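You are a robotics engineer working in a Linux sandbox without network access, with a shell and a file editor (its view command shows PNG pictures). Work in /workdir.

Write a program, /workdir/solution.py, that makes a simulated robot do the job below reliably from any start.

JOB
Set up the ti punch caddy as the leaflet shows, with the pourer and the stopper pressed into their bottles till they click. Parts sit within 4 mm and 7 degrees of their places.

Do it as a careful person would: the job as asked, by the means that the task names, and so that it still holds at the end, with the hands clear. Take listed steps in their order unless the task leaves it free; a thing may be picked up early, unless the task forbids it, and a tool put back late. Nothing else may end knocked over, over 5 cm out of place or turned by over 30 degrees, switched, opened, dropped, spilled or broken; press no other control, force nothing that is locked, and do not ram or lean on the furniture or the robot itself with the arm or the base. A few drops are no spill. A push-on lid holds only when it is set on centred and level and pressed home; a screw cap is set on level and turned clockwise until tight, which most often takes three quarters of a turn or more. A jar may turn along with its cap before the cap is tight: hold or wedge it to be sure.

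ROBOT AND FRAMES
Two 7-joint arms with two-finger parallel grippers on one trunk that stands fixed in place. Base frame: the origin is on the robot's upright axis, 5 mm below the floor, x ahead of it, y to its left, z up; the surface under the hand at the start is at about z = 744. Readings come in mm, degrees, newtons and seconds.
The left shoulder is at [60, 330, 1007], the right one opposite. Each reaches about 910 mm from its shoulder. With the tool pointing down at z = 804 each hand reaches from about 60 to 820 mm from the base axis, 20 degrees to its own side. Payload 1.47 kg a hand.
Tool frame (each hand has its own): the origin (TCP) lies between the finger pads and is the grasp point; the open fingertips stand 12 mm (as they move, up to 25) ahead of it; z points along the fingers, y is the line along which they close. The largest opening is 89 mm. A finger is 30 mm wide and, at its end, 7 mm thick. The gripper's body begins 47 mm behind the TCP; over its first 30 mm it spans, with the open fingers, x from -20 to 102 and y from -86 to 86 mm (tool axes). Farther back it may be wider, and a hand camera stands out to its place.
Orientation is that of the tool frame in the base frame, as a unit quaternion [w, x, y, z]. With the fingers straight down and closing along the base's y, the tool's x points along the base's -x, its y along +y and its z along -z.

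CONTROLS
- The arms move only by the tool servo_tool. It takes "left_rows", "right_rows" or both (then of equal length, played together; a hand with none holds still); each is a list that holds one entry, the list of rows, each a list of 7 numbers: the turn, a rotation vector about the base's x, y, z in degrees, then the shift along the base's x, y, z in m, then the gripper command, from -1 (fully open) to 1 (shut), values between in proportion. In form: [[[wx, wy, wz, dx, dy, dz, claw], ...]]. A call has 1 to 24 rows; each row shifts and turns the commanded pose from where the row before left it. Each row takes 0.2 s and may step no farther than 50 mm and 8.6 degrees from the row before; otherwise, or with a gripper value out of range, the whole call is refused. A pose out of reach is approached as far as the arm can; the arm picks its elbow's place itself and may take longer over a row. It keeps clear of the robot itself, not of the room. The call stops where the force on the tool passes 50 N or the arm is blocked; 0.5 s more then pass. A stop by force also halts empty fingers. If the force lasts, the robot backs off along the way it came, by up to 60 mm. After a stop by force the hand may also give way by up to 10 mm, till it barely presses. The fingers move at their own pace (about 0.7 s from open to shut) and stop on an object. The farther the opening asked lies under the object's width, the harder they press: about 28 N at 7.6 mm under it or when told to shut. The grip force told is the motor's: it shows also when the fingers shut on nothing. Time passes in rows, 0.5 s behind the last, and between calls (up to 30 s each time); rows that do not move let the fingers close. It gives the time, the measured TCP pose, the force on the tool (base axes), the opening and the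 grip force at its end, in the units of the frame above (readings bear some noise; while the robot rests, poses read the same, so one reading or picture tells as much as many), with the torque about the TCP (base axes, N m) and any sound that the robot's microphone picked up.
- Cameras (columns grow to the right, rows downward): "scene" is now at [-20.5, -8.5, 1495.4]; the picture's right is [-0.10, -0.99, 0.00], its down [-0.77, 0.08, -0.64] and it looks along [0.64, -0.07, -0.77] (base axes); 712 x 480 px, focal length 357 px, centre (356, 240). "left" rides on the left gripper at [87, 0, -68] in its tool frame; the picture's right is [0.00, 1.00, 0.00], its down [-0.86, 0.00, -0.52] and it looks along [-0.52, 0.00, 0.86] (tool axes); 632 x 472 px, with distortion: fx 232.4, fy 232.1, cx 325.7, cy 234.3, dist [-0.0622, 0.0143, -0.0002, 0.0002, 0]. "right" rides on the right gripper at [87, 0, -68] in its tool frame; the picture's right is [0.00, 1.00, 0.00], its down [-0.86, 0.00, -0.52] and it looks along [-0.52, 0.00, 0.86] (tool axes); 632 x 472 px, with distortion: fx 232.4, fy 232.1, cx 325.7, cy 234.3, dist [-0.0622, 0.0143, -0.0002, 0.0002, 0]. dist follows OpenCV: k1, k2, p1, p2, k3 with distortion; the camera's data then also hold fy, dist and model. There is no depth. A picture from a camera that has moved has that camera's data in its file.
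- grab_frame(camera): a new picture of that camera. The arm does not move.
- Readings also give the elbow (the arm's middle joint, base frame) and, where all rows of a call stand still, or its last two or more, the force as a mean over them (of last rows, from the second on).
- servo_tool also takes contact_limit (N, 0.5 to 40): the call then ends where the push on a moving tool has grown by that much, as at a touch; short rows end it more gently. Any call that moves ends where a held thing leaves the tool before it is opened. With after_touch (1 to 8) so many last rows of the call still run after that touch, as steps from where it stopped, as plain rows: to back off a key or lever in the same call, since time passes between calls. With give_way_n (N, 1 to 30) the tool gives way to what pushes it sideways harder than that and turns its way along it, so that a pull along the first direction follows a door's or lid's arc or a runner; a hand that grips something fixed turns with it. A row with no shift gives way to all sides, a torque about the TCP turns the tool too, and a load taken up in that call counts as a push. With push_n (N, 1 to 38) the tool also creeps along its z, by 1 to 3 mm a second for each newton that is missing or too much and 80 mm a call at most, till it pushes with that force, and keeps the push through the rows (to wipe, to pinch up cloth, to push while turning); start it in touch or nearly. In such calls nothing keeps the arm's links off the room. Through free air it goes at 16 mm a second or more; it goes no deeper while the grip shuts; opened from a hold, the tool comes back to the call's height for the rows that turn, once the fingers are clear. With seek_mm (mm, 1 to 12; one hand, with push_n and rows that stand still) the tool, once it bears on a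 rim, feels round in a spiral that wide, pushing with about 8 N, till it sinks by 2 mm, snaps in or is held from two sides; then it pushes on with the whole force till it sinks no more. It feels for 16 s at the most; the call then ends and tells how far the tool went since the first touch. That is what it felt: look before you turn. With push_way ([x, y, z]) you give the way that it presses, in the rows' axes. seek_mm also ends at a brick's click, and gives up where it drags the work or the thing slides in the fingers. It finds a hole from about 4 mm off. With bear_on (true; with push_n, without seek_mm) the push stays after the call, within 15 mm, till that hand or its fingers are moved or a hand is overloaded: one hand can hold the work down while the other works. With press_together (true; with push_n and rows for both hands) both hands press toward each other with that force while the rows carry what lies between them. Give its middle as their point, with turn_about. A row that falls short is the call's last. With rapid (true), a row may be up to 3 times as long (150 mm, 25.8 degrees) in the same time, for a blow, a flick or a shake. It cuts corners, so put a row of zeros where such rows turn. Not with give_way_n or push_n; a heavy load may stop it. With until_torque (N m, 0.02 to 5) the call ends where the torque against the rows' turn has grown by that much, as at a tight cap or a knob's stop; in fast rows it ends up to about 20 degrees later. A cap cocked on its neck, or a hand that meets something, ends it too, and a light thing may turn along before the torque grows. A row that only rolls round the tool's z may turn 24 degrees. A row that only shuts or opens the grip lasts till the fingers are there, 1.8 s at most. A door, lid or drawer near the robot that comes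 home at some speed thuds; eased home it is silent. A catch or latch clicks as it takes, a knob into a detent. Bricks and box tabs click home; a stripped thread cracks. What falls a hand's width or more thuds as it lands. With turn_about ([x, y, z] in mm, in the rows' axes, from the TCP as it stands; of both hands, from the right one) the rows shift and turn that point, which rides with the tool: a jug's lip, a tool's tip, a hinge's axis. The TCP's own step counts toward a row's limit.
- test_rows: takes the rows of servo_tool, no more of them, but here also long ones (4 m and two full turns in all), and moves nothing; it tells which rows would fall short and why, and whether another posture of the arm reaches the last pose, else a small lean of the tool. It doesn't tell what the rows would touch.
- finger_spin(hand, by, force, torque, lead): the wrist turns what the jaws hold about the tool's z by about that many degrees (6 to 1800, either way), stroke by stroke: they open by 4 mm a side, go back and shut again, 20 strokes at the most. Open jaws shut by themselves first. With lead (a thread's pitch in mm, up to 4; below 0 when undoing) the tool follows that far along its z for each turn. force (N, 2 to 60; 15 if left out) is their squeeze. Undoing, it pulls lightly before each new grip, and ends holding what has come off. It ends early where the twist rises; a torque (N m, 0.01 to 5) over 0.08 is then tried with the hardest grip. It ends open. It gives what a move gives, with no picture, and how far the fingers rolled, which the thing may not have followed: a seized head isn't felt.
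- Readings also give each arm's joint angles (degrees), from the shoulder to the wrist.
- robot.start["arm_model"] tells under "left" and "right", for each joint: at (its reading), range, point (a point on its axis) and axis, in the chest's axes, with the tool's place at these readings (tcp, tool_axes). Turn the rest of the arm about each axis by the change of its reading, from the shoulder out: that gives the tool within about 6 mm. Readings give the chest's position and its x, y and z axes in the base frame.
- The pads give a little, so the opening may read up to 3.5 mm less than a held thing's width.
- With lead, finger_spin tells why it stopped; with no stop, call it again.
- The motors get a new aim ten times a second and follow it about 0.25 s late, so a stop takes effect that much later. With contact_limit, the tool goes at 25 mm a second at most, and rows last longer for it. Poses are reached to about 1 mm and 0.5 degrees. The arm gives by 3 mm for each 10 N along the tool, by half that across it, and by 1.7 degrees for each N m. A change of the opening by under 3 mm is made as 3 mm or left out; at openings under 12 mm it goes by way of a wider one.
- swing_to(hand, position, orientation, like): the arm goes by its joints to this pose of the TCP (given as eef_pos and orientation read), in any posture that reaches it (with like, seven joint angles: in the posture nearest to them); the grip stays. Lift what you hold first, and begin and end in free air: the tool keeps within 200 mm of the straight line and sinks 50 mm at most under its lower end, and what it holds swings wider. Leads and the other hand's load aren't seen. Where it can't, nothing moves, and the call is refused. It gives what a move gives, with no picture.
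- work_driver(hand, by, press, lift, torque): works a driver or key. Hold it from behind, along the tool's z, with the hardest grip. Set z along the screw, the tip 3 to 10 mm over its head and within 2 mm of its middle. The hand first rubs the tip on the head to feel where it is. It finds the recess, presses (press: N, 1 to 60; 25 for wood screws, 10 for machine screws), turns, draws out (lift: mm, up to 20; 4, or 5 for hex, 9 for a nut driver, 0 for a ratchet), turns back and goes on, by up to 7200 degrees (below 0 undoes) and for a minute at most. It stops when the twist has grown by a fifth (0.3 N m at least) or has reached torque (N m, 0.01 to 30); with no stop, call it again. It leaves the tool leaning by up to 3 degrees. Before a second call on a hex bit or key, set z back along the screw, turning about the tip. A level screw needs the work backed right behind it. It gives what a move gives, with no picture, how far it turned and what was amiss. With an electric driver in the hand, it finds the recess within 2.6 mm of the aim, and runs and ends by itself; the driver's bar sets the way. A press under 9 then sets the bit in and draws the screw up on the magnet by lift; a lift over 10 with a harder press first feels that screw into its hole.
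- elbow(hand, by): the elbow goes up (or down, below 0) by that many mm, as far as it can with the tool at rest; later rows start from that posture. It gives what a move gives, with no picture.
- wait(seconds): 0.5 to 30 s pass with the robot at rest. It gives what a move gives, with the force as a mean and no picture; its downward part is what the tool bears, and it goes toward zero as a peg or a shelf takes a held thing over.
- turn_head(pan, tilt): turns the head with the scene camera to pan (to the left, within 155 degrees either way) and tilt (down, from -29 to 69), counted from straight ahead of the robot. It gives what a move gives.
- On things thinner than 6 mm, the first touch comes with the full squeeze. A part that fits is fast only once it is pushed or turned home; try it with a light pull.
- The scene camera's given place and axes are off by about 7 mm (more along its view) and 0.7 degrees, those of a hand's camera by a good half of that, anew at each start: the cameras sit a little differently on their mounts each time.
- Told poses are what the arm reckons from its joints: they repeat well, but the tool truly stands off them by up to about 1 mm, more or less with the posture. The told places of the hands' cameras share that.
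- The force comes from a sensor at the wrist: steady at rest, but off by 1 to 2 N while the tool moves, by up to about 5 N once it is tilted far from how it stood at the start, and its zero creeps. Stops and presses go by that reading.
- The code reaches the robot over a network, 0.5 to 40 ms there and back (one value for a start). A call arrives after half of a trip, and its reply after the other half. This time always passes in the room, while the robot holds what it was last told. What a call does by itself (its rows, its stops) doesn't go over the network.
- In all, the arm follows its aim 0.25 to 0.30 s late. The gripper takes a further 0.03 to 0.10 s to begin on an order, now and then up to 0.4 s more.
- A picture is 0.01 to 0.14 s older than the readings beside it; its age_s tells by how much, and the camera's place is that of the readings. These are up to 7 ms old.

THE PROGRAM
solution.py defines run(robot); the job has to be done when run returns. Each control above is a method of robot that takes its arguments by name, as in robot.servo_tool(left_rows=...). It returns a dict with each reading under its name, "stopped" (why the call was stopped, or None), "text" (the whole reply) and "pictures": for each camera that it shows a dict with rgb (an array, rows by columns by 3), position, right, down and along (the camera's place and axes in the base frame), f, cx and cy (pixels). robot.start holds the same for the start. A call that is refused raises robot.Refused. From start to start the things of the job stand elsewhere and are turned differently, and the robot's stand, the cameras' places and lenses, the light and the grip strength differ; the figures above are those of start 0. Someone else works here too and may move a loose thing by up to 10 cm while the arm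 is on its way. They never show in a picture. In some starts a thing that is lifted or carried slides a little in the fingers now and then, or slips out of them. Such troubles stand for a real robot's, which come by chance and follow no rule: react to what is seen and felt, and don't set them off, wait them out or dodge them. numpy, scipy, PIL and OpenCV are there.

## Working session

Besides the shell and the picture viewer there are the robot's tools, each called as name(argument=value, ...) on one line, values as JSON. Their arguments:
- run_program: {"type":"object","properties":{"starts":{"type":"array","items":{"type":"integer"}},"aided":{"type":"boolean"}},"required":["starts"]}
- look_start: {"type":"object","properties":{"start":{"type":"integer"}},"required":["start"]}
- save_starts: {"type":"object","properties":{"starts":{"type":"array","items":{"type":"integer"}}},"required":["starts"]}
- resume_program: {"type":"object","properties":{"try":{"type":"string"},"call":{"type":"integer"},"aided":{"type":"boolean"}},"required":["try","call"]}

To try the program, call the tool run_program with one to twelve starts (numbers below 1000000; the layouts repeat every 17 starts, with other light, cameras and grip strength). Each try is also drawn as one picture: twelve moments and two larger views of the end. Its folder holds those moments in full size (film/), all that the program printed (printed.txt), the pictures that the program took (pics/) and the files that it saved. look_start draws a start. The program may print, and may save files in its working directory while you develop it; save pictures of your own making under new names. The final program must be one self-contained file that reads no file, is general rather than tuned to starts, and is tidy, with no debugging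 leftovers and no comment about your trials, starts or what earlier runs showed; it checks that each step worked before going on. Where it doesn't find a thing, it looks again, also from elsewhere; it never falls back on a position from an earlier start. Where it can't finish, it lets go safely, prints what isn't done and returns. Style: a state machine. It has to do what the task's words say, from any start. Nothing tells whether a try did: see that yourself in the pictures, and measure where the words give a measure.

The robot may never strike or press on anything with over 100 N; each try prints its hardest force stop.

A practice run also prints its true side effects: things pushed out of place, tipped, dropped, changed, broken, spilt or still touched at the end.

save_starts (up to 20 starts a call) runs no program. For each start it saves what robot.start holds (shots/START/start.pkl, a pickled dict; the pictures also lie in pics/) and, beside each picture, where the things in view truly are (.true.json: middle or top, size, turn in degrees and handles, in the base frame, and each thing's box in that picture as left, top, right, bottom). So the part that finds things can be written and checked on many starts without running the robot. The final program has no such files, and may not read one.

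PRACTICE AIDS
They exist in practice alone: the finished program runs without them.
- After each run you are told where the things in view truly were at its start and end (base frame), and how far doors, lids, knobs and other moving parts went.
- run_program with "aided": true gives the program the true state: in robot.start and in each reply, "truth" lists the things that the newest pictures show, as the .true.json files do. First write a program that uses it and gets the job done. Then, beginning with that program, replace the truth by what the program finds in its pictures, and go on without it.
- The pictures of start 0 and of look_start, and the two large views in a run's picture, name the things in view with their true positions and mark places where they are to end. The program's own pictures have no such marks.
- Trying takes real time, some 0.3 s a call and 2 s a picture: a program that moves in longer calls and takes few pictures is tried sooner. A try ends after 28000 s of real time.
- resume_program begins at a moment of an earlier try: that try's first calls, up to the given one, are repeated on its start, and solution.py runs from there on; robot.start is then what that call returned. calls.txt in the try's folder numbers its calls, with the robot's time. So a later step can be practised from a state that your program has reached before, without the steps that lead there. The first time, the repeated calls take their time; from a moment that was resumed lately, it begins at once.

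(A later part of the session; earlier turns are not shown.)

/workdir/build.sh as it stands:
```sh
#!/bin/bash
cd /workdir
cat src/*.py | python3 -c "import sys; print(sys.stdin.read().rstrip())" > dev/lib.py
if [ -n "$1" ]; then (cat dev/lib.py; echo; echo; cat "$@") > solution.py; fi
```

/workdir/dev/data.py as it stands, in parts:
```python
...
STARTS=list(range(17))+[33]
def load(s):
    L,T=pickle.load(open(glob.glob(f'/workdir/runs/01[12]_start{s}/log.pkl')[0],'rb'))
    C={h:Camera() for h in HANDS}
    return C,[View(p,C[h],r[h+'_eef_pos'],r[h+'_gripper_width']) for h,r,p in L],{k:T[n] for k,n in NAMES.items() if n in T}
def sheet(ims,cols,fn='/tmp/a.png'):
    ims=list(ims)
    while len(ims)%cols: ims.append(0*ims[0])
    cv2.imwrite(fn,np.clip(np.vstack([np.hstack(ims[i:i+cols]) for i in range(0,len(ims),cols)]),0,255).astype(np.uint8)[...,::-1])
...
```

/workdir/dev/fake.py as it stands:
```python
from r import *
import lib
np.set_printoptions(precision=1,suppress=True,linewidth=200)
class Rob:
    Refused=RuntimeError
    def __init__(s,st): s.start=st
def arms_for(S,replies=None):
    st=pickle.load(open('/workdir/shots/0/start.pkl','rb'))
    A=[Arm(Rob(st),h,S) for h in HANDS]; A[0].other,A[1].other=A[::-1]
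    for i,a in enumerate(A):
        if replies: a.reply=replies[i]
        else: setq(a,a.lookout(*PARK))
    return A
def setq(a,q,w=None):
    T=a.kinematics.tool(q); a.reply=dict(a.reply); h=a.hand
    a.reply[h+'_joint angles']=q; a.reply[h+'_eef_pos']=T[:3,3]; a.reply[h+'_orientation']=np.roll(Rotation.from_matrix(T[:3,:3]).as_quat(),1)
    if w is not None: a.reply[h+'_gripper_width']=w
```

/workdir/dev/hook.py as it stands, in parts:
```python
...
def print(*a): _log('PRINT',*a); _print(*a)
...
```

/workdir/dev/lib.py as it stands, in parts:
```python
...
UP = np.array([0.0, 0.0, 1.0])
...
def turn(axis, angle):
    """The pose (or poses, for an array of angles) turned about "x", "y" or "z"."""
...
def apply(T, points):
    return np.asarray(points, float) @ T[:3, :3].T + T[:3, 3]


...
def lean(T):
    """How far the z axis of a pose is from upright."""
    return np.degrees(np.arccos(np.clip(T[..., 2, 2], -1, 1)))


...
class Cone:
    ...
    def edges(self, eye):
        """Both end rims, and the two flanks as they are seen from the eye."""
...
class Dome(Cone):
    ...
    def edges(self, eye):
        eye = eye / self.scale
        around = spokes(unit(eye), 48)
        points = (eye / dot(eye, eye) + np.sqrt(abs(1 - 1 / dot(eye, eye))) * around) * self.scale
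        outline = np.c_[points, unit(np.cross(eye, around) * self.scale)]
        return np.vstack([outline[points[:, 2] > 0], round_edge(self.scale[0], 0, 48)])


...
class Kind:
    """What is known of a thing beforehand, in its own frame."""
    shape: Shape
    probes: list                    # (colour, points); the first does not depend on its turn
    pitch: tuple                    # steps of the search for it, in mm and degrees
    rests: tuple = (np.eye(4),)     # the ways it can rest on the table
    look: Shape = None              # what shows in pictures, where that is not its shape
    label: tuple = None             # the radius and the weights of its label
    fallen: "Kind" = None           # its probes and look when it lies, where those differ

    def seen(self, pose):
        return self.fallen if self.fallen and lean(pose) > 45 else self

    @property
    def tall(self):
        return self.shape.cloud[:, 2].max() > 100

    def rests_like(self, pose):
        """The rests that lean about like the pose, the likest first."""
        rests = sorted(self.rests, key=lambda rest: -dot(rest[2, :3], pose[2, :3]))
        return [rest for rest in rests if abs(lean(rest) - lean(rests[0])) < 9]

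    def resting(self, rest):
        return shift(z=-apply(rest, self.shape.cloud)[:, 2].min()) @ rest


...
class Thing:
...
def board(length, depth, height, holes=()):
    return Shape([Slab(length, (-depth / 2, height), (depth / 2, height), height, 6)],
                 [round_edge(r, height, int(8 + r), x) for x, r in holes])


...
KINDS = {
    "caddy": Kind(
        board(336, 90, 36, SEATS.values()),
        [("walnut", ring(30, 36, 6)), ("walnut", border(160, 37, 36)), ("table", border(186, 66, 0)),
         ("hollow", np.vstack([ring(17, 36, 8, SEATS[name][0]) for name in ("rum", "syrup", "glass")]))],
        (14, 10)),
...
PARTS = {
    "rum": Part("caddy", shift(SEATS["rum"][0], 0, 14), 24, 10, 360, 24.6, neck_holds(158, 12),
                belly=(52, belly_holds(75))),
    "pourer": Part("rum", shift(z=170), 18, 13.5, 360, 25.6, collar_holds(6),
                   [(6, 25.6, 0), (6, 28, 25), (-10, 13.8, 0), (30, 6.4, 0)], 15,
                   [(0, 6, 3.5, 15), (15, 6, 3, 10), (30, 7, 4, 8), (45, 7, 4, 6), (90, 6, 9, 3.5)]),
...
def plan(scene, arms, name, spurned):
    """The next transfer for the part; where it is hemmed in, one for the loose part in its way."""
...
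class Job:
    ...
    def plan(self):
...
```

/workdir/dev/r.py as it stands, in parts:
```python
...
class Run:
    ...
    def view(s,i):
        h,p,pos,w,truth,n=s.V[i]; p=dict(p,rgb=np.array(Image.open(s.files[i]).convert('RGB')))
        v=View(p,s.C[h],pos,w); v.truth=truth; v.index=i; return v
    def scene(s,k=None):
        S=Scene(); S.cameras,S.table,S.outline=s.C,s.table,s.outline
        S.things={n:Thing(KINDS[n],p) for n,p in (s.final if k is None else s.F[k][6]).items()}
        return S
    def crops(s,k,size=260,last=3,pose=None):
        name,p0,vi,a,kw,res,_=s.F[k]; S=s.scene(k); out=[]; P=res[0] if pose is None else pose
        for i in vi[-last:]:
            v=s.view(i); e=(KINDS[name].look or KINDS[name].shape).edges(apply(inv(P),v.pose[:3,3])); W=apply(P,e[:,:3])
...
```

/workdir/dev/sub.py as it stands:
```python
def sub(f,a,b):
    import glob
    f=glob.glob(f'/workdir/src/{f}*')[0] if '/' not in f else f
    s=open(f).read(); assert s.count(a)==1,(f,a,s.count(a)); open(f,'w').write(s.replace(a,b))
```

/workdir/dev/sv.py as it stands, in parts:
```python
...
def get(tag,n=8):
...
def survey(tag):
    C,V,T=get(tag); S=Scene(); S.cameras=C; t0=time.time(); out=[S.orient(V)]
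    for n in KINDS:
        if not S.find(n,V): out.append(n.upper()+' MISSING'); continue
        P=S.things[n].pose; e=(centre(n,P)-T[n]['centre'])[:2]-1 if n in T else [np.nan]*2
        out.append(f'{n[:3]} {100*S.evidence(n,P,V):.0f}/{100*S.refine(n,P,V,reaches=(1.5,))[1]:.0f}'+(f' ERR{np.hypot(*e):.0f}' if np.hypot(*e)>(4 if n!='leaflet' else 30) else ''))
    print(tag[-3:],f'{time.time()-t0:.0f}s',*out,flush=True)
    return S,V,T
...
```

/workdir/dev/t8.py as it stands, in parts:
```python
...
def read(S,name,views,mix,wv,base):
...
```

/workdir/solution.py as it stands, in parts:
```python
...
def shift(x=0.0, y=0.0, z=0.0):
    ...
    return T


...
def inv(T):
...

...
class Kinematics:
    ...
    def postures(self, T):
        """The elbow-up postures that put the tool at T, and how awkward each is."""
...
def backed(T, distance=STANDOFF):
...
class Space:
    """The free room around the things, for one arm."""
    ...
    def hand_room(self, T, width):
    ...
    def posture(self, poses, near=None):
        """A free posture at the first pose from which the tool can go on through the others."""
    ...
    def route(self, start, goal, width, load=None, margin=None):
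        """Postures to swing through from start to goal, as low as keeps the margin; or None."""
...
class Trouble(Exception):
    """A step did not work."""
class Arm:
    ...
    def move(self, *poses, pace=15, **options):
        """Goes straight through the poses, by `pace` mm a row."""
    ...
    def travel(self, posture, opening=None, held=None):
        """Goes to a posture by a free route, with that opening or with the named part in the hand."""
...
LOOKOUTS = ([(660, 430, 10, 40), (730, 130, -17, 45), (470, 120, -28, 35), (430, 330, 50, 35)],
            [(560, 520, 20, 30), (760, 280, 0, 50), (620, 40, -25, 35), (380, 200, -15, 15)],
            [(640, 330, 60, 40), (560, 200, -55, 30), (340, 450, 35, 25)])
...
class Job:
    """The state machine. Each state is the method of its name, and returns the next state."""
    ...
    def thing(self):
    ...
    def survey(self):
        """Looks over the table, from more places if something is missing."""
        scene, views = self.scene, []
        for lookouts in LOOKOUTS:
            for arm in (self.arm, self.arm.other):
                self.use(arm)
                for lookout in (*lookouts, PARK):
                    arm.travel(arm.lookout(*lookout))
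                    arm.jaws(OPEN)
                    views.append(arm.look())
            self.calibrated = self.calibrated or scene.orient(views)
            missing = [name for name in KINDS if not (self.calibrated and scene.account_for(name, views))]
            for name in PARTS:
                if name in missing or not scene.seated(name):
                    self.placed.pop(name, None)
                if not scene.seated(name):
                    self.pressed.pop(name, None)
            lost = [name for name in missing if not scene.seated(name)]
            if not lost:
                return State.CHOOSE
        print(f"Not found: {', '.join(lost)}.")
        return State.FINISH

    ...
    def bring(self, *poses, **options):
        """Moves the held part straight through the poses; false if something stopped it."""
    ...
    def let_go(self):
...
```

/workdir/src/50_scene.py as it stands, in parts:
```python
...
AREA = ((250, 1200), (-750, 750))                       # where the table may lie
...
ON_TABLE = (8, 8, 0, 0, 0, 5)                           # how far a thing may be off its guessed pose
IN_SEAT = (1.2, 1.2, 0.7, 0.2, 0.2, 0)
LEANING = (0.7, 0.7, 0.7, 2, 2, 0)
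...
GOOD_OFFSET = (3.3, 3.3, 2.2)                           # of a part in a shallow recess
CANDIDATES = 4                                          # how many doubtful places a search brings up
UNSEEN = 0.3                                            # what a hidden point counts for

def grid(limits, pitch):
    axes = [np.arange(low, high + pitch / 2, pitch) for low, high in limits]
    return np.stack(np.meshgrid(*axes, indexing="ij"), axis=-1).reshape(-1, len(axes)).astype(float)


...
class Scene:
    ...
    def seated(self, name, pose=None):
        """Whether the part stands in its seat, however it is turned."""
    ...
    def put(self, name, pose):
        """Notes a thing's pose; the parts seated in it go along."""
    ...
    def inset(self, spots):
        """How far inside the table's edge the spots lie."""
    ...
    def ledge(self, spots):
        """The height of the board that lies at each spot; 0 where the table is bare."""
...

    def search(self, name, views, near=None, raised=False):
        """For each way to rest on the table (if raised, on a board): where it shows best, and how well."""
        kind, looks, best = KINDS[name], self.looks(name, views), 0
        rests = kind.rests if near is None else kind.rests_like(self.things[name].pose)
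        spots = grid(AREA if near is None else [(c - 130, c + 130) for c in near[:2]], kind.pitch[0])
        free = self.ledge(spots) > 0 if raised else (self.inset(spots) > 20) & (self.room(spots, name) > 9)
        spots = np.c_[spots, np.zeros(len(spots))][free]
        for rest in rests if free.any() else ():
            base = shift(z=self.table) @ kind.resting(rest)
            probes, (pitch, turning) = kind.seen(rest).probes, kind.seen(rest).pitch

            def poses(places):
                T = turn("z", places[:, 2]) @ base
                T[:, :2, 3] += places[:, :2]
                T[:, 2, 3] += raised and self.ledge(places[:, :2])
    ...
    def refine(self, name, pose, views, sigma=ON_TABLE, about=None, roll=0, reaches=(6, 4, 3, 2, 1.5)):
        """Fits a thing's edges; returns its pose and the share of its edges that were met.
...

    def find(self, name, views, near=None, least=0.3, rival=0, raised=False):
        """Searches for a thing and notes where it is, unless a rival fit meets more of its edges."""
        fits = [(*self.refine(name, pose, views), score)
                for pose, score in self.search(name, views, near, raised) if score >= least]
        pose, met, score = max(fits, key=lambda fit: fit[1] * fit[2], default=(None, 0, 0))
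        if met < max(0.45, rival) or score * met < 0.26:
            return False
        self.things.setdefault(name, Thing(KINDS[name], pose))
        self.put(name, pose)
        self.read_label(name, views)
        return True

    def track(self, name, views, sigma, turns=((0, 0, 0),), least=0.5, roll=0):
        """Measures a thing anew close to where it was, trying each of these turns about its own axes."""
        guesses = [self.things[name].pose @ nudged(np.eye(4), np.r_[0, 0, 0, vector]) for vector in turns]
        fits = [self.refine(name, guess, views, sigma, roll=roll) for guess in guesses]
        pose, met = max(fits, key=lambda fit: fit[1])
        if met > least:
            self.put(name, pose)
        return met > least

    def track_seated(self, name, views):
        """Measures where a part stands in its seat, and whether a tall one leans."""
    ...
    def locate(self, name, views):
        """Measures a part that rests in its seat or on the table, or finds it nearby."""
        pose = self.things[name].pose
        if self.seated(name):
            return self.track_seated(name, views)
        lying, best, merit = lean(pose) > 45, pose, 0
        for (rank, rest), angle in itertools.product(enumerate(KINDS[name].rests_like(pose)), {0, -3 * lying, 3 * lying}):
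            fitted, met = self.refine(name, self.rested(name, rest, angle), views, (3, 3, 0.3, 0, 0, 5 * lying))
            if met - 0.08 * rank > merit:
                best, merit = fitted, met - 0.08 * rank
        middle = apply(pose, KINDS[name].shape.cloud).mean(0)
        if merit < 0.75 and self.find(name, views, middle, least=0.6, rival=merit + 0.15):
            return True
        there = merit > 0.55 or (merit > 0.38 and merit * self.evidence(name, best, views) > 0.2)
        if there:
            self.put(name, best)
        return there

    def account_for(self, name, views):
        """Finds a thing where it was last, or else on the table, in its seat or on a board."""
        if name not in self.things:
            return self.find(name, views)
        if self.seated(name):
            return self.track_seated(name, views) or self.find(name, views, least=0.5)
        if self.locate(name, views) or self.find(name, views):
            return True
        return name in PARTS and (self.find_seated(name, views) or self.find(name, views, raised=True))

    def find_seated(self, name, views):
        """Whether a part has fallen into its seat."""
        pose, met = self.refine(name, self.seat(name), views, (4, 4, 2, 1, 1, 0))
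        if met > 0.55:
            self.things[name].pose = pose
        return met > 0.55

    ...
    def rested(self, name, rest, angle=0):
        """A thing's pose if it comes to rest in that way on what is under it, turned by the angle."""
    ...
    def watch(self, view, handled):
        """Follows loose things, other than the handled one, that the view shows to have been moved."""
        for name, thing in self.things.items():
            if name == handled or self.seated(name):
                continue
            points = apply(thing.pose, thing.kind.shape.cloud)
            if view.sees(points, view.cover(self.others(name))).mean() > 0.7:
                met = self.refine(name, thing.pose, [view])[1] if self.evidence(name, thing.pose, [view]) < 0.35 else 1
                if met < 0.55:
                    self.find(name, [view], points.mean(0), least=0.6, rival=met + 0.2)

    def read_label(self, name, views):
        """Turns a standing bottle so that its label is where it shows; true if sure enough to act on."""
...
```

View /tmp/a.png

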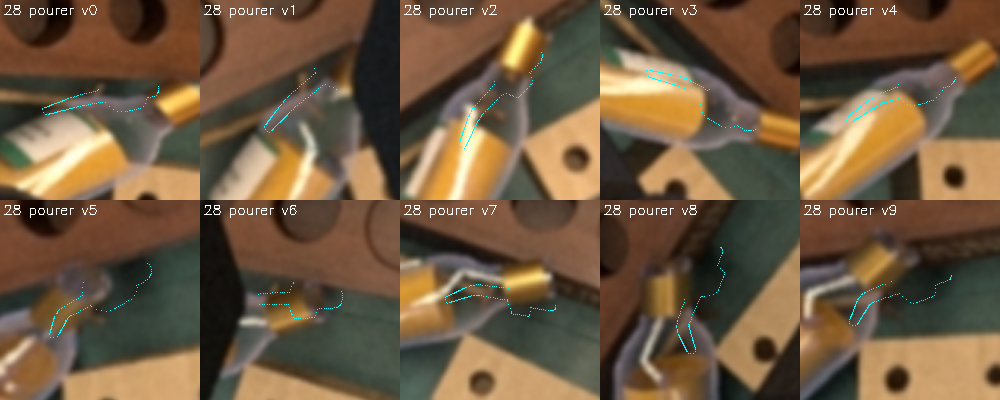

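```bash
cd /workdir/dev; python - <<'E'
import glob,re
o=[]
for f in sorted(glob.glob('../runs/0[23]*/log.txt')):
    L=open(f).read().split('\n')
    for a,b in zip(L,L[1:]):
        m=re.search(r'search (\w+) \[.*\] ([\d.]+)',a); n=re.search(r'fit \d+ (\w+) \[(.*?)\].*met ([\d.]+).*TRUE-err \[(.*?)\]',b)
        if m and n and m[1]==n[1] and m[1]!='leaflet':
            e=sum(float(x)**2 for x in n[4].split())**.5; p=float(m[2])*float(n[3])
            if (e<10 and p<.42 and m[1]!='syrup') or (e>10 and p>.24): o.append(f"{f[8:-8]} {m[1]} v{n[2].count(',')+1} {m[2]}*{n[3]} e{e:.0f}")
print('\n'.join(o))
E
cat > /tmp/e.py <<'E'
from sub import sub
sub('35','''    def resting(self, rest):''','''    @property
    def props(self):
        """The ways in which a tall thing may lie with one end on something else."""
        return [turn("y", angle) @ self.rests[-1] for angle in (-19, -13, -7, 7, 13, 19)] if self.tall else []

    def resting(self, rest):''')
s=open('/workdir/src/50_scene.py').read()
a=s.index('    def search('); b=s.index('        spots = np.c_[spots')
s=s[:a]+'''    def search(self, name, views, near=None, raised=False, propped=False):
        """The poses at which the thing shows best, and how well: on the table, on a board, or propped up."""
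        kind, looks, best = KINDS[name], self.looks(name, views), 0
        rests = kind.props if propped else kind.rests if near is None else kind.rests_like(self.things[name].pose)
        spots = grid(AREA if near is None else [(c - 130, c + 130) for c in near[:2]], kind.pitch[0])
        room = self.room(spots, name)
        free = self.ledge(spots) > 0 if raised else room < 70 if propped else (room > 9) & (self.inset(spots) > 20)
'''+s[b:]
open('/workdir/src/50_scene.py','w').write(s)
sub('50','''rival=0, raised=False):''','''rival=0, raised=False, propped=False):''')
sub('50','''        fits = [(*self.refine(name, pose, views), score)
                for pose, score in self.search(name, views, near, raised) if score >= least]''','''        fits = [(*self.refine(name, pose, views, PROPPED if propped else ON_TABLE), score)
                for pose, score in self.search(name, views, near, raised, propped) if score >= least]''')
sub('50','''IN_SEAT = (''','''PROPPED = (8, 8, 4, 3, 3, 5)
IN_SEAT = (''')
sub('50','''        lying, best, merit = lean(pose) > 45, pose, 0
        for (rank, rest), angle in itertools.product(enumerate(KINDS[name].rests_like(pose)), {0, -3 * lying, 3 * lying}):
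            fitted, met = self.refine(name, self.rested(name, rest, angle), views, (3, 3, 0.3, 0, 0, 5 * lying))
            if met - 0.08 * rank > merit:
                best, merit = fitted, met - 0.08 * rank
''','''        lying, best, merit = lean(pose) > 45, pose, 0
        guesses = [(self.rested(name, rest, angle), 0.08 * rank)
                   for rank, rest in enumerate(KINDS[name].rests_like(pose)) for angle in {0, -3 * lying, 3 * lying}]
        for guess, doubt in guesses + [(pose, 0.02)]:
            fitted, met = self.refine(name, guess, views, (3, 3, 0.3, 0, 0, 5 * lying))
            if met - doubt > merit:
                best, merit = fitted, met - doubt
''')
sub('50','''        """Finds a thing where it was last, or else on the table, in its seat or on a board."""
        if name not in self.things:
            return self.find(name, views)
        if self.seated(name):
            return self.track_seated(name, views) or self.find(name, views, least=0.5)
        if self.locate(name, views) or self.find(name, views):
            return True
        return name in PARTS and (self.find_seated(name, views) or self.find(name, views, raised=True))
''','''        """Finds a thing where it was last, or else on the table, in its seat, on a board or propped up."""
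        if self.seated(name):
            return self.track_seated(name, views) or self.find(name, views, least=0.5)
        if (name in self.things and self.locate(name, views)) or self.find(name, views):
            return True
        return name in PARTS and ((name in self.things and self.find_seated(name, views))
                                  or self.find(name, views, raised=True) or self.find(name, views, propped=True))
''')
E
PYTHONPATH=. python /tmp/e.py; cd ..; ./build.sh dev/hook.py; cd dev; cat > s3.py <<'E'
from r import *
R=Run('034_start10'); S=R.scene(); V=[R.view(i) for i in range(10)]; del S.things['pourer']
t=time.time()
for p,sc in S.search('rum',V,propped=True):
    q,m=S.refine('rum',p,V,PROPPED); print(round(sc,2),apply(q,85*UP),lean(q).round(),round(m,2),round(time.time()-t))
print(S.account_for('rum',V),S.account_for('pourer',V),S.account_for('stick',V),S.things['stick'].pose,time.time()-t)
from fake import *
t=plan(S,arms_for(S),'rum',[]); print(t and (t.name,t.cost,t.width,t.grasp,t.target))
E
python s3.py
```

```text
022_start11 glass v1 0.8*0.92 e249
022_start11 glass v3 0.54*0.69 e220
022_start13 glass v1 0.73*0.38 e97
022_start8 pourer v1 0.94*0.28 e8
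022_start8 pourer v1 0.94*0.29 e7
022_start8 pourer v1 0.92*0.40 e9
024_start1 rum v3 0.51*0.74 e4
025_start12 pourer v1 0.66*0.63 e2
025_start12 pourer v1 0.64*0.39 e59
025_start12 pourer v1 0.64*0.39 e59
025_start12 pourer v1 0.65*0.45 e58
025_start12 pourer v1 0.95*0.40 e4
025_start12 pourer v1 0.95*0.40 e4
025_start12 pourer v1 0.65*0.47 e59
025_start12 pourer v1 0.65*0.49 e59
025_start12 pourer v1 0.63*0.43 e60
025_start12 pourer v1 0.63*0.49 e59
025_start12 pourer v1 0.97*0.32 e4
025_start12 pourer v1 0.97*0.32 e4
025_start12 pourer v1 0.65*0.45 e59
025_start12 pourer v1 0.65*0.45 e58
025_start12 pourer v1 0.96*0.38 e4
025_start12 pourer v1 0.96*0.38 e4
027_start11 glass v1 0.68*0.59 e49
027_start5 pourer v1 0.95*0.41 e6
027_start5 pourer v1 0.95*0.42 e6
027_start7 pourer v1 0.93*0.31 e7
030_start33 pourer v1 0.88*0.63 e61
030_start33 pourer v1 0.87*0.41 e51
030_start33 pourer v1 0.88*0.52 e43
030_start33 pourer v1 0.85*0.65 e49
030_start33 pourer v1 0.87*0.56 e56
030_start33 pourer v1 0.78*0.35 e50
030_start33 pourer v1 0.9*0.35 e45
030_start33 pourer v1 0.9*0.35 e45
030_start33 pourer v1 0.85*0.65 e60
030_start33 pourer v1 0.85*0.56 e56
033_start102 pourer v1 0.92*0.45 e3
033_start103 syrup v3 0.46*0.56 e75
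033_start104 pourer v1 0.96*0.39 e6
033_start106 glass v1 0.62*0.39 e80
033_start110 pourer v1 0.94*0.31 e6
033_start116 pourer v1 0.95*0.38 e10
0.9 [587.94 -87.25 795.93] 71.0 0.21 1
0.89 [587.21 -87.1  794.33] 74.0 0.24 2
0.92 [583.09 -81.47 777.27] 90.0 0.33 3
0.79 [590.25 -58.23 771.95] 100.0 0.38 4
0.78 [590.22 -44.18 772.29] 112.0 0.29 5
0.8 [676.13  31.28 790.17] 107.0 0.2 6
False True True [[  0.59   0.81   0.06 634.19]
 [ -0.     0.08  -1.   193.13]
 [ -0.81   0.59   0.05 749.19]
 [  0.     0.     0.     1.  ]] 28.792832612991333Traceback (most recent call last):
  File "/workdir/dev/s3.py", line 8, in <module>
    t=plan(S,arms_for(S),'rum',[]); print(t and (t.name,t.cost,t.width,t.grasp,t.target))
  File "/workdir/dev/lib.py", line 1433, in plan
    transfer = Planner(scene, arms, name, spurned).toward_seat()
               ~~~~~~~^^^^^^^^^^^^^^^^^^^^^^^^^^^^
  File "/workdir/dev/lib.py", line 1298, in __init__
    self.pose, self.kind = scene.things[name].pose, KINDS[name]
                           ~~~~~~~~~~~~^^^^^^
KeyError: 'rum'
```

```bash
cd /workdir/dev; cat > /tmp/e.py <<'E'
from sub import sub
sub('50','''axis=1) > 30]''','''axis=1) > 30 + 40 * propped]''')
sub('50','''if best > 0.7 or not len(likely):''','''if (best > 0.7 and not propped) or not len(likely):''')
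sub('50','''score * met < 0.26:''','''score * met < (0.33 if near is None else 0.26):''')
E
PYTHONPATH=. python /tmp/e.py; cd ..; ./build.sh dev/hook.py; cd dev; python s3.py | awk '!/^0\./ || $(NF-1)>0.35'
```

```text
0.83 [737.89  43.85 773.48] 85.0 0.42 3
0.86 [736.32  45.39 772.92] 85.0 0.42 6
0.79 [590.25 -58.23 771.95] 100.0 0.38 10
0.78 [616.38  36.05 779.51] 84.0 0.49 11
0.76 [616.95  35.77 778.64] 85.0 0.52 16
True True True [[  0.59   0.81   0.06 634.09]
 [ -0.     0.08  -1.   192.57]
 [ -0.81   0.59   0.05 749.44]
 [  0.     0.     0.     1.  ]] 52.96679329872131
('rum', np.float64(2.698527409374608), 52, array([[ 0.3,  0. ,  1. , -9.7],
       [ 0. , -1. ,  0. , -0. ],
       [ 1. ,  0. , -0.3, 77.6],
       [ 0. ,  0. ,  0. ,  1. ]]), array([[  0.1,   1. ,   0. , 705.8],
       [ -1. ,   0.1,   0. ,  71.6],
       [  0. ,  -0. ,   1. , 758.8],
       [  0. ,   0. ,   0. ,   1. ]]))
```

```bash
cd /workdir/dev; cat > /tmp/e.py <<'E'
from sub import sub
s=open('/workdir/src/50_scene.py').read()
def cut(s,a,b,new):
    i=s.index(a); j=s.index(b,i); return s[:i]+new+s[j:]
s=cut(s,'    def search(','        spots = np.c_[spots','''    def search(self, name, views, place=Place.TABLE, near=None):
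        """The poses at which a thing's colours show best, and how well."""
        kind, looks, best = KINDS[name], self.looks(name, views), 0
        raised, propped = place is Place.BOARD, place is Place.PROPPED
        rests = kind.props if propped else kind.rests if near is None else kind.rests_like(self.things[name].pose)
        spots = grid(AREA if near is None else [(c - 130, c + 130) for c in near[:2]], kind.pitch[0])
        room = self.room(spots, name)
        free = self.ledge(spots) > 0 if raised else room < 70 if propped else (room > 9) & (self.inset(spots) > 20)
''')
s=cut(s,'    def find(self','    def track(self','''    def find(self, name, views, places=(Place.TABLE,), near=None, rival=0):
        """Searches for a thing and notes where it is, unless a rival fit meets more of its edges."""
        best, merit, least_score = (None, 0.33, 0) if near is None else (None, 0.26, 0.6)
        for place in itertools.takewhile(lambda _: merit < 0.5, places):
            for guess, score in self.search(name, views, place, near):
                if score > max(least_score, merit):
                    pose, met = self.refine(name, guess, views, PROPPED if place is Place.PROPPED else ON_TABLE)
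                    if met > max(0.45, rival) and score * met > merit:
                        best, merit = pose, score * met
        if best is not None:
            self.things.setdefault(name, Thing(KINDS[name], best))
            self.put(name, best)
            self.read_label(name, views)
        return best is not None

''')
s=cut(s,'''        if self.seated(name):
            return self.track_seated(name, views) or''','    def find_seated','''        if name in self.things and (self.locate(name, views) or name in PARTS and self.find_seated(name, views)):
            return True
        return self.find(name, views, Place if name in PARTS else [Place.TABLE], rival=0.6 * self.seated(name))

''')
open('/workdir/src/50_scene.py','w').write(s)
sub('50','''self.find(name, views, middle, least=0.6, rival''','''self.find(name, views, near=middle, rival''')
sub('50','''self.find(name, [view], points.mean(0), least=0.6, rival''','''self.find(name, [view], near=points.mean(0), rival''')
sub('50','''def grid(limits''','''class Place(Enum):
    """Where a loose thing may have come to rest."""
    TABLE = auto()
    BOARD = auto()
    PROPPED = auto()


def grid(limits''')
E
PYTHONPATH=. python /tmp/e.py; cd ..; ./build.sh dev/hook.py; cd dev; sed -i 's/propped=True/Place.PROPPED/; s/^from fake.*/print(S.things.get("pourer"))/; /^t=plan/d' s3.py; python s3.py | awk '!/^0\./' | cut -c1-200 | tail -12;  OMP_NUM_THREADS=1 python sv.py | grep -E 'MISS|ERR|^1[01] '
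```

```text
       [ -0.  ,  -8.  ,  28.  ],
       [  0.  ,   0.  , -30.  ],
       [  0.  ,   0.  , -26.  ]]))], pitch=(5, 8), rests=(array([[-0.  , -0.  ,  1.  , -5.  ],
       [ 0.53, -0.85,  0.  ,  0.  ],
       [ 0.85,  0.53,  0.  , -0.  ],
       [ 0.  ,  0.  ,  0.  ,  1.  ]]), array([[-0.  ,  0.  ,  1.  , -5.  ],
       [-0.53, -0.85,  0.  ,  0.  ],
       [ 0.85, -0.53,  0.  , -0.  ],
       [ 0.  ,  0.  ,  0.  ,  1.  ]])), look=None, label=None, fallen=None), pose=array([[  -0.12,   -0.19,    0.97,  922.48],
       [  -0.52,   -0.83,   -0.22, -337.7 ],
       [   0.85,   -0.53,    0.  ,  757.69],
       [   0.  ,    0.  ,    0.  ,    1.  ]]))
10 12s True cad 72/89 lea 96/83 blo 97/100 rum 74/89 syr 75/66 lim 98/98 sto 80/80 pou 83/94 sti 93/83 gla 77/73
11 11s True cad 75/93 lea 93/95 blo 97/99 rum 80/90 syr 79/84 lim 99/100 sto 84/78 pou 88/73 sti 93/86 gla 78/74
103 14s True cad 79/91 lea 96/85 blo 98/100 rum 80/89 SYRUP MISSING lim 98/99 sto 80/88 pou 79/73 sti 92/86 gla 82/81
t10 22s True cad 72/89 lea 95/90 blo 98/100 RUM MISSING syr 75/75 lim 99/100 sto 84/88 POURER MISSING sti 77/66 gla 79/85
```

```bash
cd /workdir/dev; cat > /tmp/e.py <<'E'
from sub import sub
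s=open('/workdir/src/50_scene.py').read()
def cut(s,a,b,new):
    i=s.index(a); j=s.index(b,i); return s[:i]+new+s[j:]
s=cut(s,'    def account_for(','    def find_seated','''    def account_for(self, name, views, merit):
        """Finds a thing by a fit of that merit; at the least merit, it may also show faintly where it was."""
        known, seated = name in self.things, self.seated(name)
        if name not in PARTS:
            return (known and self.locate(name, views)) or self.find(name, views, merit)
        return ((seated and self.track_seated(name, views)) or (known and self.find_seated(name, views))
                or self.find(name, views, MERITS[0] if seated else merit, Place)
                or (known and merit == MERITS[-1] and self.locate(name, views)))

''')
open('/workdir/src/50_scene.py','w').write(s)
sub('50','''views, places=(Place.TABLE,), near=None, rival=0):''','''views, merit=0.26, places=(Place.TABLE,), near=None, rival=0):''')
sub('50','''        best, merit, least_score = (None, 0.33, 0) if near is None else (None, 0.26, 0.6)
        for place in itertools.takewhile(lambda _: merit < 0.5, places):
''','''        best = None
        for place in places:
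''')
sub('50','''if score > max(least_score, merit):''','''if score > merit and (near is None or score > 0.6):''')
sub('50','''                        best, merit = pose, score * met
''','''                        best, merit = pose, score * met
            if merit > MERITS[0]:
                break
''')
sub('50','''CANDIDATES = 4 ''','''MERITS = (0.47, 0.4, 0.33)                              # of colours times edges, as more views come in
CANDIDATES = 4 ''')
sub('80','''        for lookouts in LOOKOUTS:''','''        for lookouts, merit in zip(LOOKOUTS, MERITS):''')
sub('80','''scene.account_for(name, views))]''','''scene.account_for(name, views, merit))]''')
sub('/workdir/dev/sv.py','S.find(n,V)','S.find(n,V,0.47)')
E
PYTHONPATH=. python /tmp/e.py; cd ..; ./build.sh dev/hook.py; cat > dev/drop.py <<'E'
# practice scenario: lay chosen parts on their side / let them fall, to exercise the recovery
_DROP={'rum':1,'syrup':1,'glass':1}
_carry=Job.carry
def _c(s):
    n=s.transfer.name
    if _DROP.get(n):
        _DROP[n]=0; arm=s.arm; grasp=inv(s.thing.pose)@arm.pose; sp=Space(s.scene,arm,[n]); kind=KINDS[n]
        spots=grid(((400,760),(-400,400)),20); room=np.minimum(s.scene.room(spots,n),s.scene.inset(spots)-30)
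        opts=[]
        for spot in spots[np.argsort(-np.minimum(room,150)+.1*np.linalg.norm(spots-(520,150*arm.side),axis=1))[:6]]:
            for a in range(0,360,30):
                for b in range(0,360,45):
                    T=shift(*spot,s.scene.table+3)@turn('z',a)@kind.resting(turn('y',72)@turn('z',b)@shift(z=-50))
                    if sp.hand_room(T@grasp,s.transfer.width+20)>3: opts.append((arm.kinematics.postures(T@grasp)[1].min(initial=99)+9*abs((T@grasp)[2,1]),T))
        for _,T in sorted(opts,key=lambda o:o[0]):
            q=sp.posture([shift(z=50)@T@grasp,T@grasp,backed(T@grasp)],arm.joints)
            if q is not None and sp.route(arm.joints,q,arm.width,(kind.shape,inv(grasp))): break
        arm.travel(q,held=n); s.bring(T,pace=6,contact_limit=5); s.let_go(); arm.move(shift(z=60)@arm.pose)
        raise Trouble('practice: laid down '+n)
    return _carry(s)
Job.carry=_c
E
cat dev/drop.py >> solution.py
```

```text
(no output)
```

run_program(starts=[120,124,135], aided=true)

```text
start 120: the program ran to its end; ended at 902 s after 578 calls; force stops 0; side effects: none; picture: runs/035_start120/film.png
truly, at the start (base frame, mm): punch caddy middle [746.0, 390.0, 758.0], turned 100.0 degrees; small rum bottle middle [412.0, 433.0, 824.0], turned 120.0 degrees; small syrup bottle middle [911.0, 149.0, 801.0], turned -131.0 degrees; serving lime middle [551.0, 130.0, 751.0], turned 6.0 degrees; small punch glass middle [403.0, 329.0, 774.0], turned 4.0 degrees; forked swizzle stick middle [715.0, 141.0, 747.0], turned -12.0 degrees; rum pourer middle [492.0, 577.0, 751.0], turned -132.0 degrees; syrup stopper middle [631.0, 365.0, 751.0], turned -122.0 degrees; drying block middle [524.0, 293.0, 754.0], turned -82.0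 degrees
truly, at the end (base frame, mm): punch caddy middle [746.0, 390.0, 758.0], turned 100.0 degrees; small rum bottle middle [512.0, 45.0, 763.0], turned 129.0 degrees; small syrup bottle middle [911.0, 149.0, 801.0], turned -131.0 degrees; serving lime middle [551.0, 130.0, 751.0], turned 6.0 degrees; small punch glass middle [403.0, 329.0, 774.0], turned 4.0 degrees; forked swizzle stick middle [715.0, 141.0, 747.0], turned -12.0 degrees; rum pourer middle [492.0, 577.0, 751.0], turned -132.0 degrees; syrup stopper middle [631.0, 365.0, 751.0], turned -122.0 degrees; drying block middle [524.0, 293.0, 754.0], turned -82.0 degrees
carry: practice: laid down rum
reach: the rum is no longer there
reach: the rum is no longer there
reach: the rum is no longer there
reach: the rum is no longer there
reach: the rum is no longer there
reach: the rum is no longer there
reach: the rum is no longer there
reach: the rum is no longer there
reach: the rum is no longer there
reach: the rum is no longer there
reach: the rum is no longer there
reach: the rum is no longer there
reach: the rum is no longer there
reach: the rum is no longer there
reach: the rum is no longer there
Not done: the rum is not set; the pourer is not set; the syrup is not set; the stopper is not set; the lime is not set; the glass is not set; the stick is not set.
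time 902 calls 578 pics 177 cpu 290

start 124: the program ran to its end; ended at 1119 s after 594 calls; force stops 0; side effects: none; picture: runs/035_start124/film.png
truly, at the start (base frame, mm): punch caddy middle [742.0, 46.0, 753.0], turned -95.0 degrees; small rum bottle middle [848.0, 77.0, 819.0], turned 34.0 degrees; small syrup bottle middle [715.0, -193.0, 797.0], turned 154.0 degrees; serving lime middle [557.0, 80.0, 746.0], turned 144.0 degrees; small punch glass middle [746.0, 319.0, 769.0], turned 96.0 degrees; forked swizzle stick middle [557.0, -125.0, 743.0], turned 158.0 degrees; rum pourer middle [592.0, -262.0, 747.0], turned 100.0 degrees; syrup stopper middle [581.0, -167.0, 746.0], turned 148.0 degrees; drying block middle [632.0, 21.0, 749.0], turned -94.0 degrees
truly, at the end (base frame, mm): punch caddy middle [742.0, 46.0, 753.0], turned -95.0 degrees; small rum bottle middle [609.0, 160.0, 769.0], turned 3.0 degrees; small syrup bottle middle [715.0, -193.0, 797.0], turned 154.0 degrees; serving lime middle [557.0, 80.0, 746.0], turned 144.0 degrees; small punch glass middle [746.0, 319.0, 769.0], turned 96.0 degrees; forked swizzle stick middle [557.0, -125.0, 743.0], turned 158.0 degrees; rum pourer middle [592.0, -262.0, 747.0], turned 100.0 degrees; syrup stopper middle [581.0, -167.0, 746.0], turned 148.0 degrees
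carry: the left arm did not arrive (None)
recover: the left arm has no free way
reach: the rum is no longer there
reach: the rum is no longer there
reach: the rum is no longer there
reach: the rum is no longer there
plan: no way found to set the rum
reach: the rum is no longer there
plan: no way found to set the rum
reach: the rum is no longer there
reach: the rum is no longer there
reach: the rum is no longer there
reach: the rum is no longer there
reach: the rum is no longer there
reach: the rum is no longer there
reach: the rum is no longer there
Not done: the rum is not set; the pourer is not set; the syrup is not set; the stopper is not set; the lime is not set; the glass is not set; the stick is not set.
time 1119 calls 594 pics 184 cpu 859

start 135: the program ran to its end; ended at 268 s after 149 calls; force stops 0; side effects: none; picture: runs/035_start135/film.png
truly, at the start (base frame, mm): punch caddy middle [649.0, 314.0, 763.0], turned -68.0 degrees; small rum bottle middle [638.0, -34.0, 829.0], turned -132.0 degrees; small syrup bottle middle [701.0, 90.0, 806.0], turned 15.0 degrees; serving lime middle [844.0, 245.0, 756.0], turned 6.0 degrees; small punch glass middle [774.0, -246.0, 779.0], turned 171.0 degrees; forked swizzle stick middle [703.0, -137.0, 752.0], turned 155.0 degrees; rum pourer middle [743.0, 15.0, 756.0], turned -55.0 degrees; syrup stopper middle [923.0, -149.0, 756.0], turned -109.0 degrees; leaflet middle [448.0, 64.0, 876.0], turned 96.0 degrees
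truly, at the end (base frame, mm): punch caddy middle [649.0, 314.0, 763.0], turned -68.0 degrees; small rum bottle middle [611.0, -18.0, 767.0], turned -141.0 degrees; small syrup bottle middle [701.0, 90.0, 806.0], turned 15.0 degrees; serving lime middle [844.0, 245.0, 756.0], turned 6.0 degrees; small punch glass middle [774.0, -246.0, 779.0], turned 171.0 degrees; forked swizzle stick middle [703.0, -137.0, 752.0], turned 155.0 degrees; rum pourer middle [743.0, 15.0, 756.0], turned -55.0 degrees; syrup stopper middle [923.0, -149.0, 756.0], turned -109.0 degrees; leaflet middle [441.0, 89.0, 876.0], turned 95.0 degrees
carry: the left arm did not arrive (None)
plan: no way found to set the rum
plan: no way found to set the rum
Not done: the rum is not set; the pourer is not set; the syrup is not set; the stopper is not set; the lime is not set; the glass is not set; the stick is not set.
time 268 calls 149 pics 42 cpu 155
```

```bash
cd /workdir; ./L 120 . 9999 | grep -m1 -B9 'PRINT reach' | cut -c1-140; ./N 124 'PRINT' 6 8;  ./N 135 'PRINT' 12 8; cd dev; python -c "
from r import *
for s in STARTS: print(s,load(s)[2]['caddy']['centre'][:2],end=' ')
ims=[]
for t in '120','124':
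    R=Run(t); ks=[k for k,f in enumerate(R.F) if f[0]=='rum' and len(f[2])==1 and lean(f[1])>45]; ims+=R.crops(ks[0],400)+R.crops(ks[-1],400)
    k=[k for k,f in enumerate(R.F) if f[0]=='rum' and len(f[2])>1 and lean(f[1])>45][-1]; ims+=R.crops(k,400,2)[:1]
sheet(ims,3)"
```

```text
[83 114s] REACH rum
[84 134s] servo l [0. 0. 0.] p [420.1 380.2 1109.8] f [-0.3 -0.2 0.0] w 68.0 g 0 
[85 137s] swing l 0.0 p [530.0 58.9 820.6] f [-0.1 -0.2 -0.3] w 68.0 g 0 
[87 138s] fit 68 rum [22] d [ 6.1 -4.6 -0.1 -0. 0. 3.2] met 0.28 ev 0.83 E [ 4. -1.9 1.4] yaw 94 tilt 90/91
[87 138s] fit 69 rum [22] d [ 6.2 -4.4 -0.1 -0. 0. 2.4] met 0.17 ev 0.83 E [ 3.5 -1.3 1.4] yaw 96 tilt 90/91
[87 138s] fit 70 rum [22] d [ 7.6 -6.4 -0.1 -0. 0. 6.1] met 0.29 ev 0.83 E [ 4. -1.8 1.4] yaw 94 tilt 90/91
[87 138s] fit 71 rum [22] d [ 6.1 -4.6 -0.1 -0. 0. 3.2] met 0.27 ev 0.83 E [ 4. -2. 1.4] yaw 94 tilt 90/91
[87 138s] fit 72 rum [22] d [ 2.4 -3.1 -0. -0. 0. 3.9] met 0.24 ev 0.84 E [ 4. -2.1 1.5] yaw 94 tilt 90/91
[87 138s] find rum False {'near': array([516.9 47.3 764.5]) 'rival': np.float64(0.4441176470588235)}
[87 138s] PRINT reach: the rum is no longer there
[42 72s] servo l [0. 0. 0.] p [841.9 75.3 905.5] f [-1.4 0.5 0.4] w 24.4 g 28 
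[42 72s] LIFT rum
[43 74s] servo l [-0.2 -0.2 26.5] p [841.9 75.3 930.4] f [-1.4 0.0 -4.7] w 24.4 g 28 
[46 77s] swing l 0.0 p [789.9 92.0 1020.3] f [-1.5 0.2 -4.8] w 24.4 g 28 
[47 79s] swing l 2.0 p [573.5 211.7 946.2] f [-0.7 0.3 -3.3] w 24.0 g 28 
[48 80s] swing l 4.0 p [620.1 194.4 889.0] f [0.4 -5.8 25.4] w 24.0 g 28 
[48 80s] PRINT carry: the left arm did not arrive (None)
[48 80s] RECOVER rum
[48 80s] PRINT recover: the left arm has no free way
[48 80s] RECOVER rum
[49 81s] servo l [ 0. 0. -71.2] c3 p [621.7 195.2 886.3] f [0.6 0.7 -3.9] w 24.0 g 28 TOUCH
[50 82s] servo l [0. 0. 0.] p [621.7 195.1 887.3] f [0.7 0.1 -0.3] w 40.4 g 0 
[51 83s] servo l [ 3.9 -7.1 13.7] p [625.0 188.1 901.1] f [0.8 0.6 -0.3] w 40.4 g 0 
[52 84s] servo l [ 9.9 -18.6 35. ] p [634.0 169.5 935.8] f [0.4 0.6 0.1] w 40.4 g 0 
[52 84s] SURVEY rum
[35 63s] servo l [0. 0. 0.] p [420.0 379.9 1110.0] f [-0.2 0.8 0.2] w 40.9 g 0 
[36 66s] swing l 1.0 p [595.9 49.8 996.7] f [-0.3 -0.1 0.0] w 40.9 g 0 
[37 68s] swing l 2.0 p [639.1 -33.0 967.9] f [-0.2 0.0 0.0] w 40.9 g 0 
[39 69s] GRASP rum
[40 70s] servo l [ -0.1 -1.4 -20.3] p [639.4 -35.3 946.8] f [-0.4 0.0 -0.1] w 40.9 g 0 
[41 73s] servo l [ 0. 0. -35.] c4 p [639.8 -35.6 911.8] f [-0.4 -0.3 -0.2] w 40.9 g 0 
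[42 74s] servo l [0. 0. 0.] p [639.3 -35.3 912.6] f [-0.7 0.3 0.4] w 24.8 g 28 
[42 74s] LIFT rum
[43 76s] servo l [ 0.3 -0.9 27. ] p [640.3 -36.2 938.9] f [0.1 -0.2 -4.0] w 24.8 g 28 
[46 88s] swing l 0.0 p [474.5 -137.4 1028.4] f [0.1 1.2 -3.8] w 24.8 g 28 
[47 90s] swing l 2.0 p [413.8 -202.7 1028.9] f [-0.2 1.5 -3.4] w 24.1 g 28 
[48 91s] swing l 3.0 p [469.9 -282.3 900.2] f [-3.1 5.9 29.1] w 25.1 g 28 
[48 91s] PRINT carry: the left arm did not arrive (None)
[48 91s] RECOVER rum
[49 93s] swing l 1.0 p [429.3 -220.1 1024.7] f [-0.3 1.1 -3.4] w 24.1 g 28 
[50 94s] swing l 1.0 p [407.8 -188.1 1089.0] f [-0.3 1.3 -3.3] w 24.1 g 28 
[51 97s] swing l 2.0 p [538.4 -22.0 1088.9] f [-0.1 0.0 -4.0] w 24.1 g 28 
[52 99s] swing l 1.0 p [639.8 -37.2 939.8] f [-0.3 0.0 -3.5] w 24.1 g 28 
[53 105s] servo l [ 0. 0. -71.9] c3 p [639.5 -37.3 867.8] f [-0.2 -0.4 -3.3] w 24.1 g 28 
[54 107s] servo l [ 0. 0. -71.9] c3 p [640.1 -37.0 862.7] f [-0.5 0.2 -2.5] w 24.1 g 28 TOUCH
[55 108s] servo l [0. 0. 0.] p [639.6 -36.2 863.7] f [-0.2 -0.1 -0.2] w 40.9 g 0 
0 [635.0, 257.0] 1 [746.0, 390.0] 2 [754.0, 233.0] 3 [675.0, 57.0] 4 [737.0, 133.0] 5 [742.0, 46.0] 6 [637.0, 8.0] 7 [724.0, 57.0] 8 [740.0, 158.0] 9 [759.0, -75.0] 10 [722.0, -49.0] 11 [717.0, 96.0] 12 [654.0, 172.0] 13 [730.0, 247.0] 14 [709.0, -40.0] 15 [711.0, -196.0] 16 [649.0, 314.0] 33 [649.0, 314.0] 
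```

View /tmp/a.png

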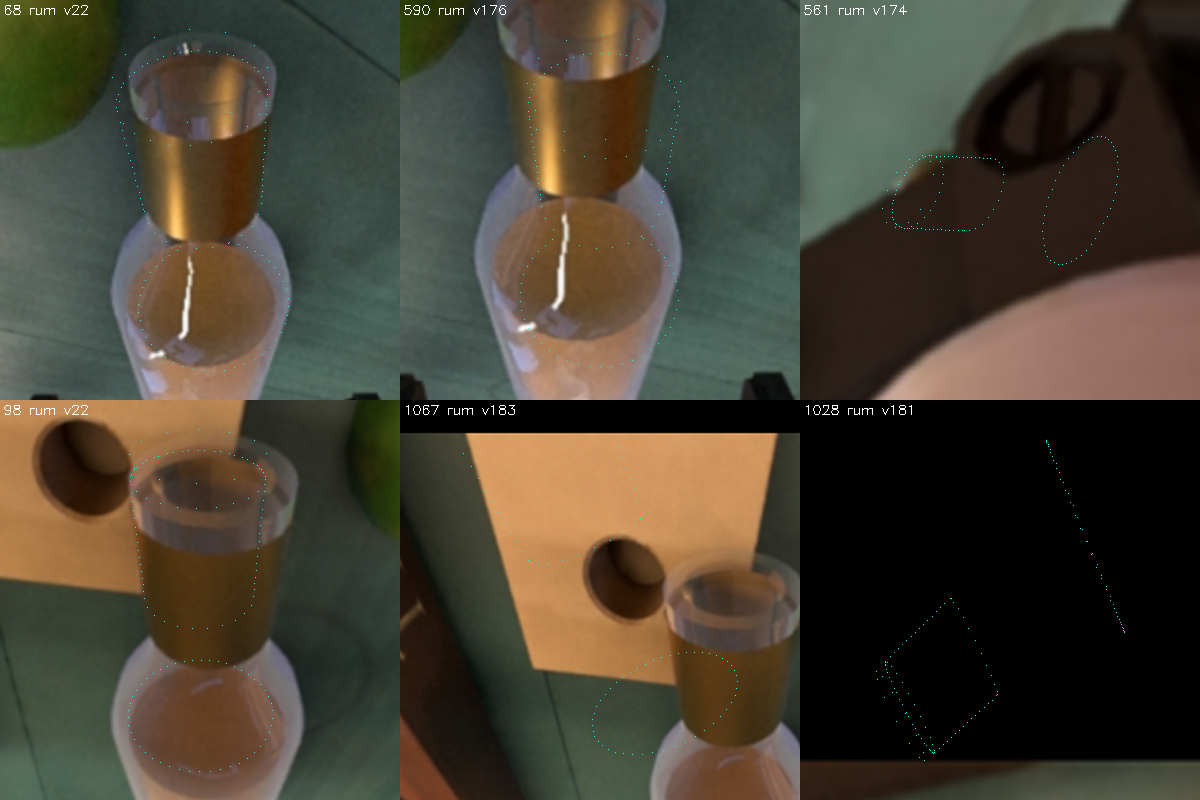

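```bash
cd /workdir; ls runs/035_start135/film; sed -n 44,58p runs/035_start135/calls.txt | cut -c1-100 | tr '\n' ';'; cd dev; python -c "
from r import *
R=Run('135'); print([(v[5],v[4]['leaflet']['centre'][:2]) for v in R.V[:16] if 'leaflet' in v[4]])
R=Run('103'); T={}
for v in R.V: T.update(v[4])
print({k[-8:]:t['centre'][:2] for k,t in T.items()})
print({k:t['centre'][:2] for k,t in load(1)[2].items()})"
```

```text
00_0s.png
01_14s.png
02_31s.png
03_44s.png
04_69s.png
05_93s.png
06_105s.png
07_126s.png
08_141s.png
09_190s.png
10_251s.png
11_268s.png
44 76.5 s wait;45 76.5 s grab_frame;46 88.1 s swing_to;47 89.8 s swing_to;48 91.2 s swing_to;49 93.4 s swing_to;50 94.4 s swing_to;51 97.1 s swing_to;52 99.2 s swing_to;53 105.4 s servo_tool;54 106.7 s servo_tool;55 107.8 s servo_tool;56 109.0 s servo_tool;57 110.3 s servo_tool;58 112.8 s swing_to;[(10, [448.0, 64.0]), (13, [448.0, 64.0]), (16, [448.0, 64.0]), (19, [448.0, 64.0]), (22, [448.0, 64.0]), (25, [448.0, 64.0]), (28, [448.0, 64.0]), (31, [448.0, 64.0]), (34, [448.0, 64.0]), (39, [448.0, 64.0]), (45, [448.0, 64.0]), (65, [441.0, 89.0]), (68, [441.0, 89.0]), (71, [441.0, 89.0])]
{'ch caddy': [575.0, 292.0], 'm bottle': [909.0, 249.0], 'p bottle': [409.0, 534.0], 'ing lime': [769.0, 552.0], 'ch glass': [917.0, 353.0], 'le stick': [606.0, 541.0], 'm pourer': [829.0, 106.0], ' stopper': [690.0, 317.0], 'ng block': [797.0, 389.0], 'leaflet': [404.0, 237.0]}
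{'rum': [412.0, 433.0], 'syrup': [911.0, 149.0], 'pourer': [492.0, 577.0], 'stopper': [631.0, 365.0], 'lime': [551.0, 130.0], 'glass': [403.0, 329.0], 'stick': [715.0, 141.0], 'caddy': [746.0, 390.0], 'block': [524.0, 293.0], 'leaflet': [918.0, 445.0]}
```

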